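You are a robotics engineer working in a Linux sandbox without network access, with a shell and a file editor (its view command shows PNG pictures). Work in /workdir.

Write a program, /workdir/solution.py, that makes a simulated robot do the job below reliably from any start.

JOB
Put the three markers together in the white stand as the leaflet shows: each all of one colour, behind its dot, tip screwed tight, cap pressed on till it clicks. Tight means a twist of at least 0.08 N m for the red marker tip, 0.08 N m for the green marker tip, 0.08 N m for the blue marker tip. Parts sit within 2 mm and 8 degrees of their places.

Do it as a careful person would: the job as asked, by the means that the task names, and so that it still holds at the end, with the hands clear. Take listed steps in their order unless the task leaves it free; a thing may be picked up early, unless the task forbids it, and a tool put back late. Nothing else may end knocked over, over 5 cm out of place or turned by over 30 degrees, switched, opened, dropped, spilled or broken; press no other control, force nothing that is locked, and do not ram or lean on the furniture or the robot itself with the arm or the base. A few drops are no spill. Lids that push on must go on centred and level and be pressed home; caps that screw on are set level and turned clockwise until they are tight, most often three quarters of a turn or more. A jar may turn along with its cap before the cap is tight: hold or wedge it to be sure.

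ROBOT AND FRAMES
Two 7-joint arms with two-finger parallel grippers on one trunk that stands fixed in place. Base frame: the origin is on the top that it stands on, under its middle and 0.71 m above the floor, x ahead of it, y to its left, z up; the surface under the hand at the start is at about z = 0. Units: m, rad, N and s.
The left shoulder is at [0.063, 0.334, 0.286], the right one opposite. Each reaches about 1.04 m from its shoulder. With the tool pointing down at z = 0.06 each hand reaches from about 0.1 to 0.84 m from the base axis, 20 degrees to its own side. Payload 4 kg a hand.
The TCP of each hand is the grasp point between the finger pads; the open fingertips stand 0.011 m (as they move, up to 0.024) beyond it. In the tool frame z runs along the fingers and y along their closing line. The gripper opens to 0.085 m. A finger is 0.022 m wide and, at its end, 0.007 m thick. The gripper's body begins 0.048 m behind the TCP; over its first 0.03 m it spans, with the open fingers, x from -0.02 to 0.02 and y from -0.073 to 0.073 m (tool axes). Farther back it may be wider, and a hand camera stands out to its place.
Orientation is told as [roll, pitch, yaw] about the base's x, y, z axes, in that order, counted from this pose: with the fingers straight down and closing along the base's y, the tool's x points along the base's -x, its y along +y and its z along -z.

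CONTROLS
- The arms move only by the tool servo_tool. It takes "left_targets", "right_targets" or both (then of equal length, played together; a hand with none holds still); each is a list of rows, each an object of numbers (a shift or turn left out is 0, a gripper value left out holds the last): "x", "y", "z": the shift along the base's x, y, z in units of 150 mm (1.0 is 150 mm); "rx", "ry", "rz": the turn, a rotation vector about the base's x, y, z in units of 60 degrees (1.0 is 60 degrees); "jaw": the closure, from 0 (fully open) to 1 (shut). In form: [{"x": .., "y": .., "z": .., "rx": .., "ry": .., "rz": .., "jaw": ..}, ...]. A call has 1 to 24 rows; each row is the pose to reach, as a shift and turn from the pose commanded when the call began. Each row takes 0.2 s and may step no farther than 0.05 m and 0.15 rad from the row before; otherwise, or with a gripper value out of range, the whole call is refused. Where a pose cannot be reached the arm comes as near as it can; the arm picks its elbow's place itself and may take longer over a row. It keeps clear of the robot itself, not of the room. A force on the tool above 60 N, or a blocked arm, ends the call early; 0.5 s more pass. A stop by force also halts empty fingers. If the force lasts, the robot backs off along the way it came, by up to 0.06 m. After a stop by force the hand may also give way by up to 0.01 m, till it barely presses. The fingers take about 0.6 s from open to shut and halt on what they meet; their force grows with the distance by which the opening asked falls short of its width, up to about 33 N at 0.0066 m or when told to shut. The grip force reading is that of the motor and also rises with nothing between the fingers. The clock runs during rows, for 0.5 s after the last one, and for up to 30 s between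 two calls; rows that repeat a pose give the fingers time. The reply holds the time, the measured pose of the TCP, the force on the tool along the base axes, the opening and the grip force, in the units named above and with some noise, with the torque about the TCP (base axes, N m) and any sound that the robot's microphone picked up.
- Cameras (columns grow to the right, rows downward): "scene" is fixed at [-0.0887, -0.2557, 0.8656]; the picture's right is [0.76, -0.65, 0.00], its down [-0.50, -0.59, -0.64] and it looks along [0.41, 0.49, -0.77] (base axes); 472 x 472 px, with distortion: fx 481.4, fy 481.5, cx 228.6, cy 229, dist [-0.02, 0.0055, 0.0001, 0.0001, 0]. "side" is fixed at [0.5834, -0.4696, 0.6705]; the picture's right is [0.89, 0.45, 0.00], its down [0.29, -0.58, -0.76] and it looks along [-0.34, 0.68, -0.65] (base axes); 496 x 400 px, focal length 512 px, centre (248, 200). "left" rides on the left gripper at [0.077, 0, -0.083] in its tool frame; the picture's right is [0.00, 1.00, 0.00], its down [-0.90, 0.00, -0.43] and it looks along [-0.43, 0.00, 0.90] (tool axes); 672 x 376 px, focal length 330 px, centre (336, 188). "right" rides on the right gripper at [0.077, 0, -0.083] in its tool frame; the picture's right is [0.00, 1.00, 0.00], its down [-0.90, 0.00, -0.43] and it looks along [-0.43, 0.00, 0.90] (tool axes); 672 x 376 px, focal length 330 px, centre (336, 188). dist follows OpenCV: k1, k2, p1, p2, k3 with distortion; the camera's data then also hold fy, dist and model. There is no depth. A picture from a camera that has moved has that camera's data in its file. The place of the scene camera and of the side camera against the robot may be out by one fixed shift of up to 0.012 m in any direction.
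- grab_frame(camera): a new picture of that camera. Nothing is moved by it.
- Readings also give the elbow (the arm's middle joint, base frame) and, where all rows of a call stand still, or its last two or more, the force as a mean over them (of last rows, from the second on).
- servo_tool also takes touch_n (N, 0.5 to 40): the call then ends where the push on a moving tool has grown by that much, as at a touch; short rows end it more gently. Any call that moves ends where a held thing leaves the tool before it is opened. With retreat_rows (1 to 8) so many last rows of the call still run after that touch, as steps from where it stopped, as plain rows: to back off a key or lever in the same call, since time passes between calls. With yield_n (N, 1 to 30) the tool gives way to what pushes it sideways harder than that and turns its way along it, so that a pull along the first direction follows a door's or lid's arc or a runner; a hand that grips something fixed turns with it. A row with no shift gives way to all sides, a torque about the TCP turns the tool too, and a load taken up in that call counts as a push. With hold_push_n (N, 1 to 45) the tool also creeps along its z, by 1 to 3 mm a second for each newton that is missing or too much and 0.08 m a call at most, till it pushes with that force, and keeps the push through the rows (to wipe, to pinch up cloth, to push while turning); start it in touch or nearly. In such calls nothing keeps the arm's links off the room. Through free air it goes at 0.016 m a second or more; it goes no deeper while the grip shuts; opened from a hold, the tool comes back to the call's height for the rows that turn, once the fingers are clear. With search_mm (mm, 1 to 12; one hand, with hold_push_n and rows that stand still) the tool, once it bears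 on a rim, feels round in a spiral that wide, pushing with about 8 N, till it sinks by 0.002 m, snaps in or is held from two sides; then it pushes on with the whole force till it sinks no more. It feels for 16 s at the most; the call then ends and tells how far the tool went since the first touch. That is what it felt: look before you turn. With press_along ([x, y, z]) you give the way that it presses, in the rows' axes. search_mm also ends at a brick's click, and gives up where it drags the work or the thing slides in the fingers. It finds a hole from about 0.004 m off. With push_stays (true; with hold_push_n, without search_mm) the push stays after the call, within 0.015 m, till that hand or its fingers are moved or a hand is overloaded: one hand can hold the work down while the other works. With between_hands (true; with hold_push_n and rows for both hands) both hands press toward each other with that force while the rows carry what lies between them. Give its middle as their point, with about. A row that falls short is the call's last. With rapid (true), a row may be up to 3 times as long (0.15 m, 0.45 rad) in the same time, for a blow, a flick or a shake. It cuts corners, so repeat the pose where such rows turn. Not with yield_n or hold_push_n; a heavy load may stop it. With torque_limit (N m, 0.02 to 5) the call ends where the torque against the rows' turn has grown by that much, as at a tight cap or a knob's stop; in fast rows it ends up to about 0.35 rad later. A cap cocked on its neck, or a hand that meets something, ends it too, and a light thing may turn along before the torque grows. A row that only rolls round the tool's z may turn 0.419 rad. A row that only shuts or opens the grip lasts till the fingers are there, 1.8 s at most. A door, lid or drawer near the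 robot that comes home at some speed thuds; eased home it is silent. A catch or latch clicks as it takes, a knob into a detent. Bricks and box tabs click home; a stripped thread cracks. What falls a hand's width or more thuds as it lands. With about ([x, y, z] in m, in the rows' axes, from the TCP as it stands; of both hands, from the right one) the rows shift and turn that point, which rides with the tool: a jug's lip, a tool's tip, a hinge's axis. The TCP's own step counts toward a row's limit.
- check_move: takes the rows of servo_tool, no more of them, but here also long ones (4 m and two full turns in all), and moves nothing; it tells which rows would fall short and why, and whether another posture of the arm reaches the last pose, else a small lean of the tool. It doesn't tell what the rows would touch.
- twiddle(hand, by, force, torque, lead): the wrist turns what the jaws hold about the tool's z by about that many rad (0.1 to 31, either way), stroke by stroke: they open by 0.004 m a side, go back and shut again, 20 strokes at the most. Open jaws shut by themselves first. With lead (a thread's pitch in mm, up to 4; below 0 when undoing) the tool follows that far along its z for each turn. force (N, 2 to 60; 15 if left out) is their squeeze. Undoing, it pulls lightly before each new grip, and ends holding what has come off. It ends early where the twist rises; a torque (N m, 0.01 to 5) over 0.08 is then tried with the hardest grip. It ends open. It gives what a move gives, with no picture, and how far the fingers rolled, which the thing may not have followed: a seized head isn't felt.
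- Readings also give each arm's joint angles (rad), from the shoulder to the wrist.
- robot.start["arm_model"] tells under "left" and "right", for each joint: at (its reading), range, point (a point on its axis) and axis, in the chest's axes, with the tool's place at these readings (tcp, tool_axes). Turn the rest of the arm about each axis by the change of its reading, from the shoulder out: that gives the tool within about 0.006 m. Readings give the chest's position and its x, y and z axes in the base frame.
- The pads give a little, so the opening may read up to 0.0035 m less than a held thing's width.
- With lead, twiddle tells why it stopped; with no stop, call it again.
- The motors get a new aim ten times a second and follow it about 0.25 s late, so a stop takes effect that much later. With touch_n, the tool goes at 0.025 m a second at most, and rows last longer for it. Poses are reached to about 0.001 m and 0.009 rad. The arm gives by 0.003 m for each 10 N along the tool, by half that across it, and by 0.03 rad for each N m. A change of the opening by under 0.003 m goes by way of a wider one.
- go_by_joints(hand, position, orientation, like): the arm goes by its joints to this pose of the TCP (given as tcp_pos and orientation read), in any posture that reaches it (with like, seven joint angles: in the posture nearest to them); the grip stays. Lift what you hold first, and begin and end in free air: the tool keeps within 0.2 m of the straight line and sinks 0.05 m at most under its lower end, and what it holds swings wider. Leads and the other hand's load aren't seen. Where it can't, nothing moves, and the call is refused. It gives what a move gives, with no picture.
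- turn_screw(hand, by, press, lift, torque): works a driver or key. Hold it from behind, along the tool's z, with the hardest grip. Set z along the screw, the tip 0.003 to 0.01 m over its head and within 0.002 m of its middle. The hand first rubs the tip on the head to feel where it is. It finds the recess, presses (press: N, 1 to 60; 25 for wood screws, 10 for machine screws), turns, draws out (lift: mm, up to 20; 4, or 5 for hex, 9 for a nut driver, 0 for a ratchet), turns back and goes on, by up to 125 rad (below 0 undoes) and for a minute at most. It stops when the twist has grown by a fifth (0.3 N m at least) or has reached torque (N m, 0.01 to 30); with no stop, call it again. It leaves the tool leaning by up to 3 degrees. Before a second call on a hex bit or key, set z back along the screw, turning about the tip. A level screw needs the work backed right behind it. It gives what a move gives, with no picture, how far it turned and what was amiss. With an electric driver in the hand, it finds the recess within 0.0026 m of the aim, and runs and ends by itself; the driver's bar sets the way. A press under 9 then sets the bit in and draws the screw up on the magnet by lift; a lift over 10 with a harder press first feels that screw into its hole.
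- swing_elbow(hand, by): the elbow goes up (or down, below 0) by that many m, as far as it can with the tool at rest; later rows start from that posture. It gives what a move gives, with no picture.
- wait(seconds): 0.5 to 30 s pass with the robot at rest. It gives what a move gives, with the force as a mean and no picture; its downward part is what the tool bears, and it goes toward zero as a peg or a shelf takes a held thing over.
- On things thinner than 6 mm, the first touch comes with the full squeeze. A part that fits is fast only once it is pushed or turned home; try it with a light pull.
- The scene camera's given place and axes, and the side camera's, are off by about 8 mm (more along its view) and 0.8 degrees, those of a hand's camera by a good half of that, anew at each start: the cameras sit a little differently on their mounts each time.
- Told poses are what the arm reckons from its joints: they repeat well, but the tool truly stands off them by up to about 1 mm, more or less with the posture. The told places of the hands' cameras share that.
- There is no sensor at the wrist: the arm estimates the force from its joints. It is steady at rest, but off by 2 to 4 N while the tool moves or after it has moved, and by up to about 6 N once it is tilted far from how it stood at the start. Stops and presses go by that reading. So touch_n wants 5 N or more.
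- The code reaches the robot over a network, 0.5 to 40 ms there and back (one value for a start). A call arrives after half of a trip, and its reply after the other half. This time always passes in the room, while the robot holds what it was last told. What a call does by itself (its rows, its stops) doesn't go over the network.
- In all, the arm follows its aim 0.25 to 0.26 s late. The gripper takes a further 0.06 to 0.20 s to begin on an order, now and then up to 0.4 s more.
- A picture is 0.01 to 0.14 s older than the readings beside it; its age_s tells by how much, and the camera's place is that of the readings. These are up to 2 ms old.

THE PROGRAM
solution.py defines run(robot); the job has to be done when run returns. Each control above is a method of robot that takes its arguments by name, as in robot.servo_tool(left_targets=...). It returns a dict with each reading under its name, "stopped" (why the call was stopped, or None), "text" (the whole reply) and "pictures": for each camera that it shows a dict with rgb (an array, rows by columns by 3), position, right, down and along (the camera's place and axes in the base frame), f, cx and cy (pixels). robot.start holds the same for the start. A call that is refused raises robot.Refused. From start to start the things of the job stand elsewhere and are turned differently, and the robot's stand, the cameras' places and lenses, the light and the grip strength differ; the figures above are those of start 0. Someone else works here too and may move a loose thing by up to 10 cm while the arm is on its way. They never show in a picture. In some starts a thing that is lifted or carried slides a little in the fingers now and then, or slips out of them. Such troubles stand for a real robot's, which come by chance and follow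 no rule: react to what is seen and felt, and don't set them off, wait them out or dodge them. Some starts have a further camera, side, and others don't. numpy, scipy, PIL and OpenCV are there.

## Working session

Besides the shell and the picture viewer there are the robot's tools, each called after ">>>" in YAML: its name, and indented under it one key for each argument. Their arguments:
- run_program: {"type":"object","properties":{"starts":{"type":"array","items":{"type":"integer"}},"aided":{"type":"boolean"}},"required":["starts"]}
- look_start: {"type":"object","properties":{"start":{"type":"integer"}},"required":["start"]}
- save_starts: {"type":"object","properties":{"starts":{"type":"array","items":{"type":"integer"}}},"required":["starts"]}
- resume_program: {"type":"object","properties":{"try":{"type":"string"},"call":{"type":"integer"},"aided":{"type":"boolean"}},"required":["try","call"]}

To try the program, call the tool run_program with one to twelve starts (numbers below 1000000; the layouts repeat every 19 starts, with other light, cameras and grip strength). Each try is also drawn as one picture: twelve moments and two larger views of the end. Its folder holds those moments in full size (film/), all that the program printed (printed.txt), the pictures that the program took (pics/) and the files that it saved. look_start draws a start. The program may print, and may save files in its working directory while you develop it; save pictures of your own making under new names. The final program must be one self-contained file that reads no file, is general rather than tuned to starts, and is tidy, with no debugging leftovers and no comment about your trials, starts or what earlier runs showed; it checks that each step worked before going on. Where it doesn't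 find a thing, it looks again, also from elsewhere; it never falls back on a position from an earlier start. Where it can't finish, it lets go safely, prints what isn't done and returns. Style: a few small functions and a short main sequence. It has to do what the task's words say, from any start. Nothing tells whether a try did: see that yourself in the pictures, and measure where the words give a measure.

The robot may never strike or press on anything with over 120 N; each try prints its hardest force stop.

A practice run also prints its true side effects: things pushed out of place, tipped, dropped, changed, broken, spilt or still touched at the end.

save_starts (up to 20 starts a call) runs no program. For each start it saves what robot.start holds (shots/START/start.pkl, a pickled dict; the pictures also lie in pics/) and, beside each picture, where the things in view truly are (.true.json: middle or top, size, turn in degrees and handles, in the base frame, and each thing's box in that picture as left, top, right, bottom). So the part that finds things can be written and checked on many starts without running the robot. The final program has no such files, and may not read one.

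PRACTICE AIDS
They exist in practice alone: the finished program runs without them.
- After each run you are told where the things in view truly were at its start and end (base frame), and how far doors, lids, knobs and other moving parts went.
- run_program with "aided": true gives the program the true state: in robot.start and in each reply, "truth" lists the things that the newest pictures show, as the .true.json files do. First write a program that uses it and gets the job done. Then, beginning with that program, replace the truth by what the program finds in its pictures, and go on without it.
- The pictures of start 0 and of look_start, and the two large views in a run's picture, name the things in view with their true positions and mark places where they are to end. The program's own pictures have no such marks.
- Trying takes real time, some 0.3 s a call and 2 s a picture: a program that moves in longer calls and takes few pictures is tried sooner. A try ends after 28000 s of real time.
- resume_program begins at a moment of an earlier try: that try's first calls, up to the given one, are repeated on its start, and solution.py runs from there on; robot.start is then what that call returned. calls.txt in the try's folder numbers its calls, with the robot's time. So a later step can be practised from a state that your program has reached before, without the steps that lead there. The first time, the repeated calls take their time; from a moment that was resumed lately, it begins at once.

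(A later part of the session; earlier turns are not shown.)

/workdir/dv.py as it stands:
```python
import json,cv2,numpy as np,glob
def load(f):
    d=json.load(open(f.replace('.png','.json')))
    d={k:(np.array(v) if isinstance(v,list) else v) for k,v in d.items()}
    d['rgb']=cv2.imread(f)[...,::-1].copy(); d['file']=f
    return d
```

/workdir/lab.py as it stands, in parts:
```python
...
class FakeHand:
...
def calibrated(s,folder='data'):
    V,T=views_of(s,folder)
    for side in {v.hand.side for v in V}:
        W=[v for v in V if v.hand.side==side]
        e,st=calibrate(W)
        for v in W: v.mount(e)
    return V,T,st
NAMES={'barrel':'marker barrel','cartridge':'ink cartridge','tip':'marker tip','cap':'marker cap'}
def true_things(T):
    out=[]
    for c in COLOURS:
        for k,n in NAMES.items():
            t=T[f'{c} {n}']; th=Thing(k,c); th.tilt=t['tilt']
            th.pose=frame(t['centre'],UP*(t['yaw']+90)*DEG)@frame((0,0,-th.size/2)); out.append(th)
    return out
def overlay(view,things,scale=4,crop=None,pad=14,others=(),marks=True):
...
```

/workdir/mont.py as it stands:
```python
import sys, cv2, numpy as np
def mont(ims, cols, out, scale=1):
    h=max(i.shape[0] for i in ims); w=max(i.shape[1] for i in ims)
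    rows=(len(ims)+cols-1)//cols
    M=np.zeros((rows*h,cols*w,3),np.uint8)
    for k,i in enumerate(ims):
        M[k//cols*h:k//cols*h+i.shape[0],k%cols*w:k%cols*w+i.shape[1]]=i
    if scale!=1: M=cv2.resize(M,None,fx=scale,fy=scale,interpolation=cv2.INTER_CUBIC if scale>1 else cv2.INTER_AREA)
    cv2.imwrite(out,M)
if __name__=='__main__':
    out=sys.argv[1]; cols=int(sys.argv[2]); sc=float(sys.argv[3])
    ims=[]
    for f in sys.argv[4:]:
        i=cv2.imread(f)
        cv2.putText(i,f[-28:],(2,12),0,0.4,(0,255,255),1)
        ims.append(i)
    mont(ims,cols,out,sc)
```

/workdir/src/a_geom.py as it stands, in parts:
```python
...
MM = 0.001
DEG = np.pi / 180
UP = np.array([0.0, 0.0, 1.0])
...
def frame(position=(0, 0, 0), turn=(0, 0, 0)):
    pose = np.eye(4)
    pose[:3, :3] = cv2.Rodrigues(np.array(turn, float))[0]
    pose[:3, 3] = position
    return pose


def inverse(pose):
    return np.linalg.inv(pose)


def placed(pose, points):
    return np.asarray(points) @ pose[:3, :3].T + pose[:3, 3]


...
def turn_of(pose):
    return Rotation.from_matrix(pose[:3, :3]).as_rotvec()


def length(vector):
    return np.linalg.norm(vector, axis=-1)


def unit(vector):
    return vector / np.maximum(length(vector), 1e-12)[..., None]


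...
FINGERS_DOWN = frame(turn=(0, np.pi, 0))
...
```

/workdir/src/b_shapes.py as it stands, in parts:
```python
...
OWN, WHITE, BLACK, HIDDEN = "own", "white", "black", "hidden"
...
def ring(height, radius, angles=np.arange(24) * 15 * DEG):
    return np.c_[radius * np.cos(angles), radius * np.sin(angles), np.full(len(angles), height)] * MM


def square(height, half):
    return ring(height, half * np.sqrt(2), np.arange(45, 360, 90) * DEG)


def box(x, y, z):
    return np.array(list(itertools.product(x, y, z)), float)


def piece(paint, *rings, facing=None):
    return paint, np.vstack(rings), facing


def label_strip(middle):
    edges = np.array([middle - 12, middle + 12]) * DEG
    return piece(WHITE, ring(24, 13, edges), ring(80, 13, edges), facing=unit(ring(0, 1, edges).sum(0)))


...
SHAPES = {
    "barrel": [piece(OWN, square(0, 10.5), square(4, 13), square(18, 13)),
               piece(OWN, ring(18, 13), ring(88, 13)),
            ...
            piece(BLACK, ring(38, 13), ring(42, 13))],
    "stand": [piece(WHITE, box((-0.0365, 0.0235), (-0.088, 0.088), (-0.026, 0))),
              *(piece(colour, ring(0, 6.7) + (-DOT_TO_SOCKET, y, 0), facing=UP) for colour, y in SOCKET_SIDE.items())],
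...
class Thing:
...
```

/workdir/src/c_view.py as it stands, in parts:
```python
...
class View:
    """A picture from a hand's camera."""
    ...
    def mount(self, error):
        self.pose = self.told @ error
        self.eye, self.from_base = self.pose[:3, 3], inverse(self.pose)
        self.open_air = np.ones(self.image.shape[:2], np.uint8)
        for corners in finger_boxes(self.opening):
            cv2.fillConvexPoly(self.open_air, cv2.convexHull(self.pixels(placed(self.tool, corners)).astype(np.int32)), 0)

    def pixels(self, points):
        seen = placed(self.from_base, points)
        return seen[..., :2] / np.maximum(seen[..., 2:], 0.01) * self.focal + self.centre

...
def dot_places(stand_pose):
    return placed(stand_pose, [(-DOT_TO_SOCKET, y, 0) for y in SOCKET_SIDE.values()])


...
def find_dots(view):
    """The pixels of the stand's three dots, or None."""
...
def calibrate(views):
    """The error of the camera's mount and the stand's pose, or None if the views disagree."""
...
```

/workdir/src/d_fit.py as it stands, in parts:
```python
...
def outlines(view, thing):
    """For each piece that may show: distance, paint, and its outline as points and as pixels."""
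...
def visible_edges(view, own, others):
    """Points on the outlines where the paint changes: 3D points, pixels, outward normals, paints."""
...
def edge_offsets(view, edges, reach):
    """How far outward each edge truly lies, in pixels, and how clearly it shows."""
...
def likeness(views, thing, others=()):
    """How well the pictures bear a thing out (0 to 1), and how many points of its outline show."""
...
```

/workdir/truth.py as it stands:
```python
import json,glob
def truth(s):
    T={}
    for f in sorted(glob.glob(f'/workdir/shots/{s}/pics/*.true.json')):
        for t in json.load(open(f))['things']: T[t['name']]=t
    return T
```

View /workdir/tmp/m.png

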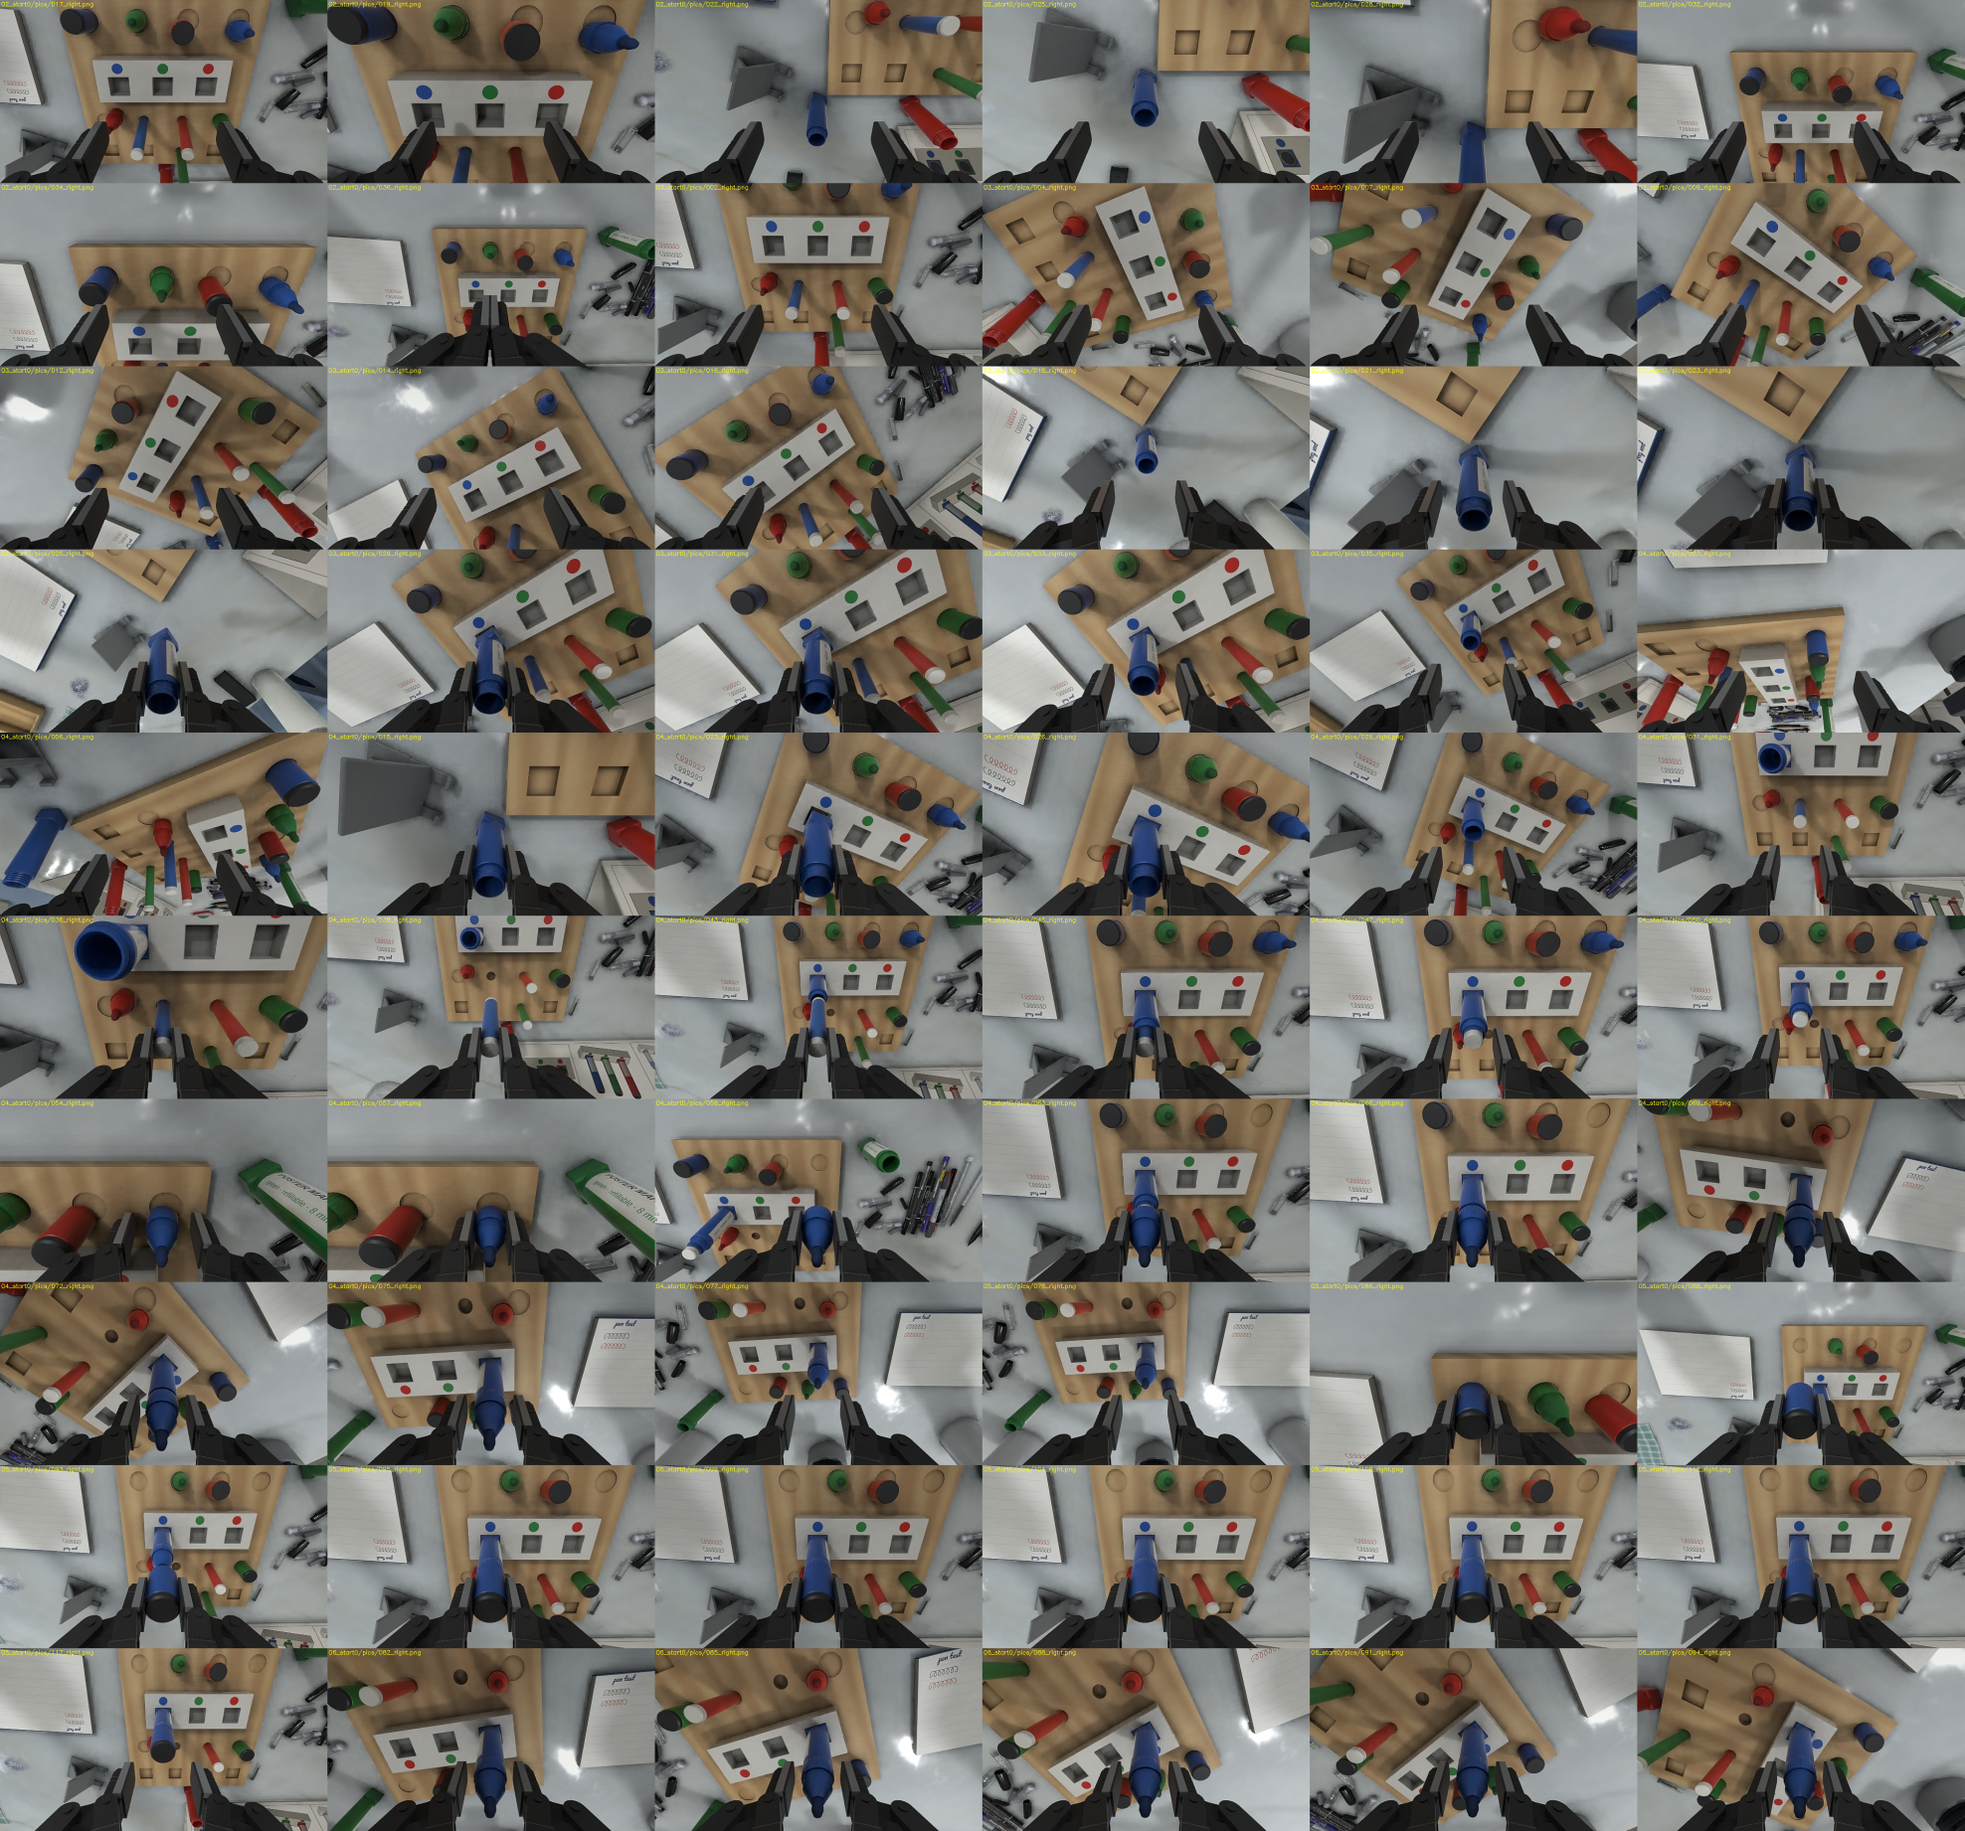

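```bash
cd /workdir && cat >> lab.py <<'E'
from dv import load as load_pic
CAM_IN_TOOL=np.eye(4); CAM_IN_TOOL[:3,:3]=Rotation.from_matrix(np.array([[0,1,0],[-0.9013,0,-0.4332],[-0.4332,0,0.9013]]).T).as_matrix(); CAM_IN_TOOL[:3,3]=(0.077,0,-0.083)
def file_view(f,mount=np.eye(4),width=0.085):
    d=load_pic(f); h=FakeHand(); h.width=width; h.mount_error=mount
    told=frame(d['position'],Rotation.from_matrix(np.transpose([d['right'],d['down'],d['along']])).as_rotvec())
    h.pose=told@inverse(CAM_IN_TOOL); v=View(h,d); v.rgb=d['rgb']; return v
E
cat > tmp/t4.py <<'E'
from lab import *
fs=[f'runs/003_start0/pics/{n:03d}_right.png' for n in (2,4,7,9,12,14,16)]+[f'runs/002_start0/pics/{n:03d}_right.png' for n in (17,19,32)]+[f'runs/004_start0/pics/{n:03d}_right.png' for n in (3,6)]
V=[file_view(f) for f in fs]; e,st=calibrate(V); print(e[:3,3],turn_of(e)/DEG,st[:3,3])
for v in V: v.mount(e)
print(np.array([v.pixels(dot_places(st))-find_dots(v) for v in V if find_dots(v) is not None]).std())
pickle.dump((e,st),open('tmp/mount0.pkl','wb'))
from truth import truth
P=true_things(truth(0)); D={str(p):p for p in P}
V+=[file_view(f'runs/002_start0/pics/{n:03d}_right.png',e) for n in (22,25,28,34)]
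a=file_view('runs/004_start0/pics/054_right.png',e,0.045)
for p in P:
    fit(V+[a],[p],(10,10,0.01,0.01,0.01,30 if p.kind=='barrel' else 1),[o for o in P if o is not p])
ims=[overlay(V[11],[D['blue barrel']],4,(600,700)),overlay(V[11],[D['red tip']],6,(600,700)),overlay(V[11],[D['blue cap']],6,(600,700)),
overlay(a,[D['red cap']],4,(600,700)),overlay(a,[D['blue tip']],5,(600,700)),overlay(a,[D['green barrel']],3,(600,700))]
mont(ims,3,'tmp/m.png')
E
python3 tmp/t4.py
```

```text
[ 0.    -0.002 -0.008] [ 0.108  0.15  -0.004] [0.305 0.06  0.042]
0.18961115862633693
```

View /workdir/tmp/m.png

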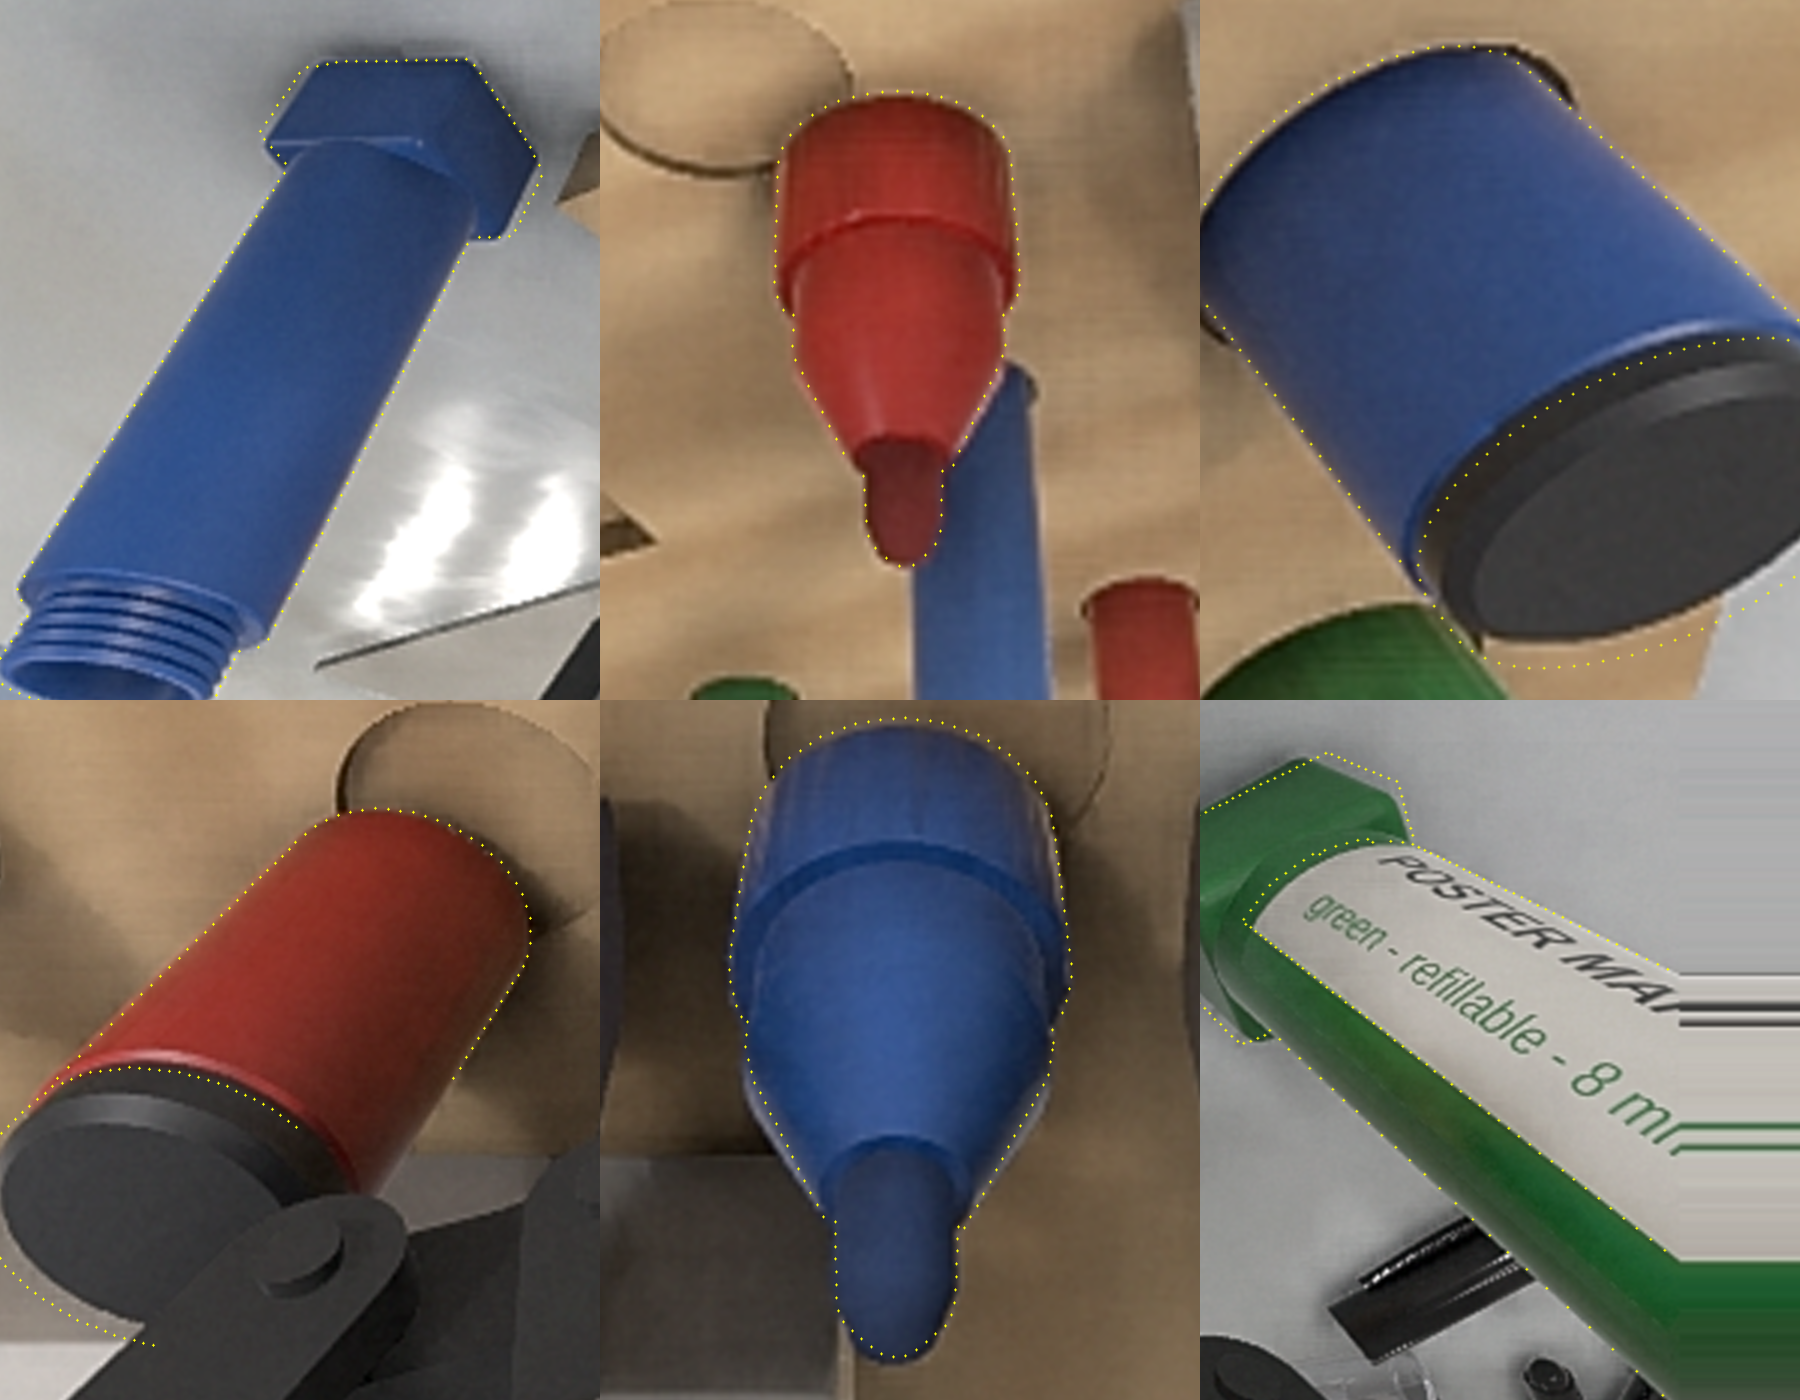

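```bash
cd /workdir && cat > tmp/dims.py <<'E'
from lab import *
import lab
from truth import truth
Q=dict(a0=10.5,h1=4,a1=13,h2=18,c=1.0,br=13,bh=88,nr=10.6,l0=24,l1=80,la=48,
 cr=8,wr=8,wh=83,wt=7.5,wh2=87,
 tr=13,th=16,r2=11,t2=24,r3=5,t3=38,r4=4,t4=45,r5=1.8,t5=48.3,
 kr=13,kh=37.5,pr=12.3,ph=40.5,pt=11)
def sq(h,a,c): return np.array([(sx*x,sy*y,h) for sx in(-1,1) for sy in (-1,1) for x,y in ((a,a-c),(a-c,a))])*MM
def shapes(q):
    globals().update({'_'+k:v for k,v in q.items()})
    ed=np.linspace(180-_la,180+_la,5)*DEG
    return {'barrel':[piece(OWN,sq(0,_a0,_c),sq(_h1,_a1,_c),sq(_h2,_a1,_c)),piece(OWN,ring(_h2,_br),ring(_bh,_br)),piece(OWN,ring(_bh,_nr),ring(97.3,_nr)),
       *[piece(WHITE,ring(_l0,_br,ed[k:k+2]),ring(_l1,_br,ed[k:k+2]),facing=unit(ring(0,1,ed[k:k+2]).sum(0))) for k in range(4)]],
     'cartridge':[piece(OWN,ring(11,_cr),ring(_wh,_cr)),piece(WHITE,ring(_wh,_wr),ring(_wh2,_wr),ring(88,_wt))],
     'tip':[piece(OWN,ring(0,_tr),ring(_th,_tr)),piece(OWN,ring(_th,_r2),ring(_t2,_r2),ring(_t3,_r3)),piece(OWN,ring(_t3,_r4),ring(_t4,_r4),ring(_t5,_r5))],
     'cap':[piece(OWN,ring(0,_kr),ring(_kh,_kr)),piece(BLACK,ring(_kh,_pr),ring(_ph,_pr),ring(42,_pt))]}
SHAPES.update(shapes(Q))
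sets=[]
e,st=pickle.load(open('tmp/mount0.pkl','rb'))
fs=[f'runs/003_start0/pics/{n:03d}_right.png' for n in (2,4,7,9,12,14,16,18,21)]+[f'runs/002_start0/pics/{n:03d}_right.png' for n in (17,19,22,25,28,32,34)]+[f'runs/004_start0/pics/{n:03d}_right.png' for n in (3,6)]
sets.append(([file_view(f,e) for f in fs]+[file_view('runs/004_start0/pics/054_right.png',e,0.045)],true_things(truth(0)),st[2,3]-0.042,3))
for s in (2,3,7,10,12,13,18,11,6):
    V,T,st=calibrated(s); sets.append((V[6:],[p for p in true_things(T) if p.tilt<1],st[2,3]-0.042,1))
for V,P,dz,w in sets:
    for p in P:
        z=p.pose[2,3]; z=min((0,0.005,0.010,0.014,0.016),key=lambda a:abs(a-z)); p.pose[2,3]=z+dz
keys=list(Q)
for it in range(6):
    SHAPES.update(shapes(Q)); base=shapes(Q); alt=[shapes({**Q,k:Q[k]+0.2}) for k in keys]
    H=np.eye(len(keys))*2; g=np.zeros(len(keys)); rr=[]
    for V,P,dz,w in sets:
        for p in P:
            O=[o for o in P if o is not p]
            W=[v for v in V if length(v.eye-p.middle)<0.3]
            fit(W,[p],(10,10,0.01,0.01,0.01,30 if p.kind=='barrel' else 1),O,reaches=(5,3,2) if it==0 else (2,))
            for v in W:
                own=outlines(v,p); back=[x for o in O for x in outlines(v,o)]
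                E=visible_edges(v,own,back)
                if not len(E): continue
                off,cl=edge_offsets(v,E,4 if it<2 else 3)
                wt=w*cl/(1+(off/1.2)**2)**2
                sup=lambda S: np.array([(v.pixels(placed(p.pose,x[1]))@E[:,5:7].T).max(0) for x in S[p.kind]])
                s0=sup(base); here=(E[:,3:5]*E[:,5:7]).sum(1)
                paints=np.array([PAINTS.index(p.colour if x[0]==OWN else x[0]) for x in base[p.kind]])
                idx=(abs(s0-here)+1e3*(paints[:,None]!=E[:,7])).argmin(0); r=np.arange(len(E))
                J=np.array([(sup(a)-s0)[idx,r]/0.2 if any(abs(x[1]-y[1]).max()>0 for x,y in zip(a[p.kind],base[p.kind])) else np.zeros(len(E)) for a in alt]).T
                H+=(J.T*wt)@J; g+=(J.T*wt)@off; rr+=list(off[cl>0.3])
    d=np.linalg.solve(H,g)
    for k,x in zip(keys,d): Q[k]+=x*1.3
    print(it,round(np.median(np.abs(rr)),3),{k:round(float(v),2) for k,v in Q.items()} if it>3 else '')
print(dict(zip(keys,np.round(np.sqrt(np.diag(np.linalg.inv(H))),2).tolist())))
E
time python3 tmp/dims.py
```

```text
0 0.5 
1 0.445 
2 0.397 
3 0.39 
4 0.395 {'a0': 11.19, 'h1': 2.09, 'a1': 12.65, 'h2': 18.69, 'c': 1.45, 'br': 12.86, 'bh': 88.01, 'nr': 9.95, 'l0': 25.72, 'l1': 82.0, 'la': 47.7, 'cr': 7.71, 'wr': 7.95, 'wh': 81.84, 'wt': 7.42, 'wh2': 87.24, 'tr': 12.74, 'th': 14.82, 'r2': 12.28, 't2': 18.21, 'r3': 6.16, 't3': 36.09, 'r4': 3.75, 't4': 44.08, 'r5': 2.53, 't5': 47.49, 'kr': 12.9, 'kh': 36.67, 'pr': 12.47, 'ph': 39.83, 'pt': 10.38}
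5 0.393 {'a0': 11.19, 'h1': 1.99, 'a1': 12.62, 'h2': 18.67, 'c': 1.39, 'br': 12.86, 'bh': 88.0, 'nr': 9.93, 'l0': 25.7, 'l1': 81.99, 'la': 47.58, 'cr': 7.71, 'wr': 7.95, 'wh': 81.84, 'wt': 7.41, 'wh2': 87.22, 'tr': 12.7, 'th': 13.61, 'r2': 12.67, 't2': 16.53, 'r3': 6.87, 't3': 34.46, 'r4': 3.76, 't4': 44.03, 'r5': 2.53, 't5': 47.5, 'kr': 12.9, 'kh': 36.64, 'pr': 12.48, 'ph': 39.77, 'pt': 10.41}
{'a0': 0.05, 'h1': 0.08, 'a1': 0.03, 'h2': 0.1, 'c': 0.09, 'br': 0.01, 'bh': 0.08, 'nr': 0.02, 'l0': 0.07, 'l1': 0.07, 'la': 0.06, 'cr': 0.01, 'wr': 0.01, 'wh': 0.03, 'wt': 0.04, 'wh2': 0.06, 'tr': 0.01, 'th': 0.27, 'r2': 0.02, 't2': 0.14, 'r3': 0.1, 't3': 0.23, 'r4': 0.02, 't4': 0.13, 'r5': 0.06, 't5': 0.09, 'kr': 0.01, 'kh': 0.03, 'pr': 0.01, 'ph': 0.03, 'pt': 0.04}
real	0m14.500s
user	0m14.180s
sys	0m0.564s
```

```bash
cd /workdir && python3 - <<'E'
p='src/b_shapes.py'; s=open(p).read()
a=s.index('def square('); b=s.index('def box(')
s=s[:a]+'''def square(height, half):
    corner = np.arctan2(half - 1.4, half)
    return ring(height, half / np.cos(corner), np.add.outer(np.arange(4) * np.pi / 2, (-corner, corner)).ravel())


'''+s[b:]
s=s.replace("ring(24, 13, edges), ring(80, 13, edges)","ring(25.7, 12.9, edges), ring(82, 12.9, edges)")
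a=s.index('    "barrel": ['); b=s.index('    "stand": [')
s=s[:a]+'''    "barrel": [piece(OWN, square(0, 11.2), square(2, 12.6), square(18.6, 12.6)),
               piece(OWN, ring(18.6, 12.9), ring(88, 12.9)),
               piece(OWN, ring(88, 10), ring(97.3, 10)),
               *(label_strip(middle) for middle in (144, 168, 192, 216))],
    "cartridge": [piece(WHITE, ring(0, 7.4), ring(0.8, 7.95), ring(6.1, 7.95)),
                  piece(OWN, ring(6.1, 7.75), ring(81.9, 7.75)),
                  piece(WHITE, ring(81.9, 7.95), ring(87.2, 7.95), ring(88, 7.4))],
    "tip": [piece(OWN, ring(0, 12.3), ring(0.8, 12.8), ring(15.3, 12.8), ring(16, 12.3)),
            piece(OWN, ring(16, 11.1), ring(24.5, 11.1), ring(37.5, 5.2)),
            piece(OWN, ring(37.5, 3.8), ring(44.3, 3.8), ring(47.2, 2.7), ring(48.5, 0.8))],
    "cap": [piece(OWN, ring(0, 12.9), ring(36.7, 12.9)),
            piece(BLACK, ring(36.7, 12.5), ring(39.8, 12.5), ring(42, 10.4))],
'''+s[b:]
open(p,'w').write(s)
E
cat >> tmp/t4.py <<'E'
b=file_view('runs/004_start0/pics/038_right.png',e,0.016); c=file_view('runs/004_start0/pics/059_right.png',e,0.026); d=file_view('runs/005_start0/pics/088_right.png',e,0.026); f=file_view('runs/003_start0/pics/025_right.png',e,0.026)
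ims=[overlay(V[11],[D['red tip']],6,(450,700)),overlay(V[10],[D['red tip']],6,(450,700)),overlay(a,[D['blue tip']],5,(450,700)),overlay(a,[D['red cap']],4,(450,700))]
for v,k,h,yaw in ((b,'cartridge',0.095,0),(c,'tip',0.026,0),(d,'cap',0.036,0),(f,'barrel',0.085,-90)):
    best=None
    for yaw in (range(0,360,30) if k=='barrel' else [0]):
        t=Thing(k,'blue',v.tool@frame((0,0,h))@FINGERS_DOWN@frame(turn=UP*yaw*DEG))
        fit([v],[t],(3,0.7,5,0.5,5,15 if k=='barrel' else 1),axes=v.tool[:3,:3],reaches=(14,8,5,3,2,2))
        l=likeness([v],t)
        if best is None or l>best[0]: best=(l,t)
    l,t=best; rel=inverse(v.tool)@t.pose
    print(k,l,rel[:3,3]*1000,rel[:3,2]/DEG)
    ims.append(overlay(v,[t],4,(450,700)))
mont(ims,4,'tmp/m.png')
E
python3 tmp/t4.py
```

```text
[ 0.    -0.002 -0.008] [ 0.108  0.15  -0.004] [0.305 0.06  0.042]
0.18961115862633693
cartridge (np.float64(0.7100335274136093), 60) [ 0.498  0.772 93.54 ] [  0.015  -0.594 -57.293]
tip (np.float64(0.8927435988004052), 81) [ 0.723 -0.103 25.64 ] [ -0.448  -0.131 -57.294]
cap (np.float64(0.8587081406481224), 32) [ 0.723 -0.058 35.078] [  0.555  -0.224 -57.293]
barrel (np.float64(0.8876949844916775), 104) [ 0.009  0.657 84.554] [  0.107  -0.581 -57.293]
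```

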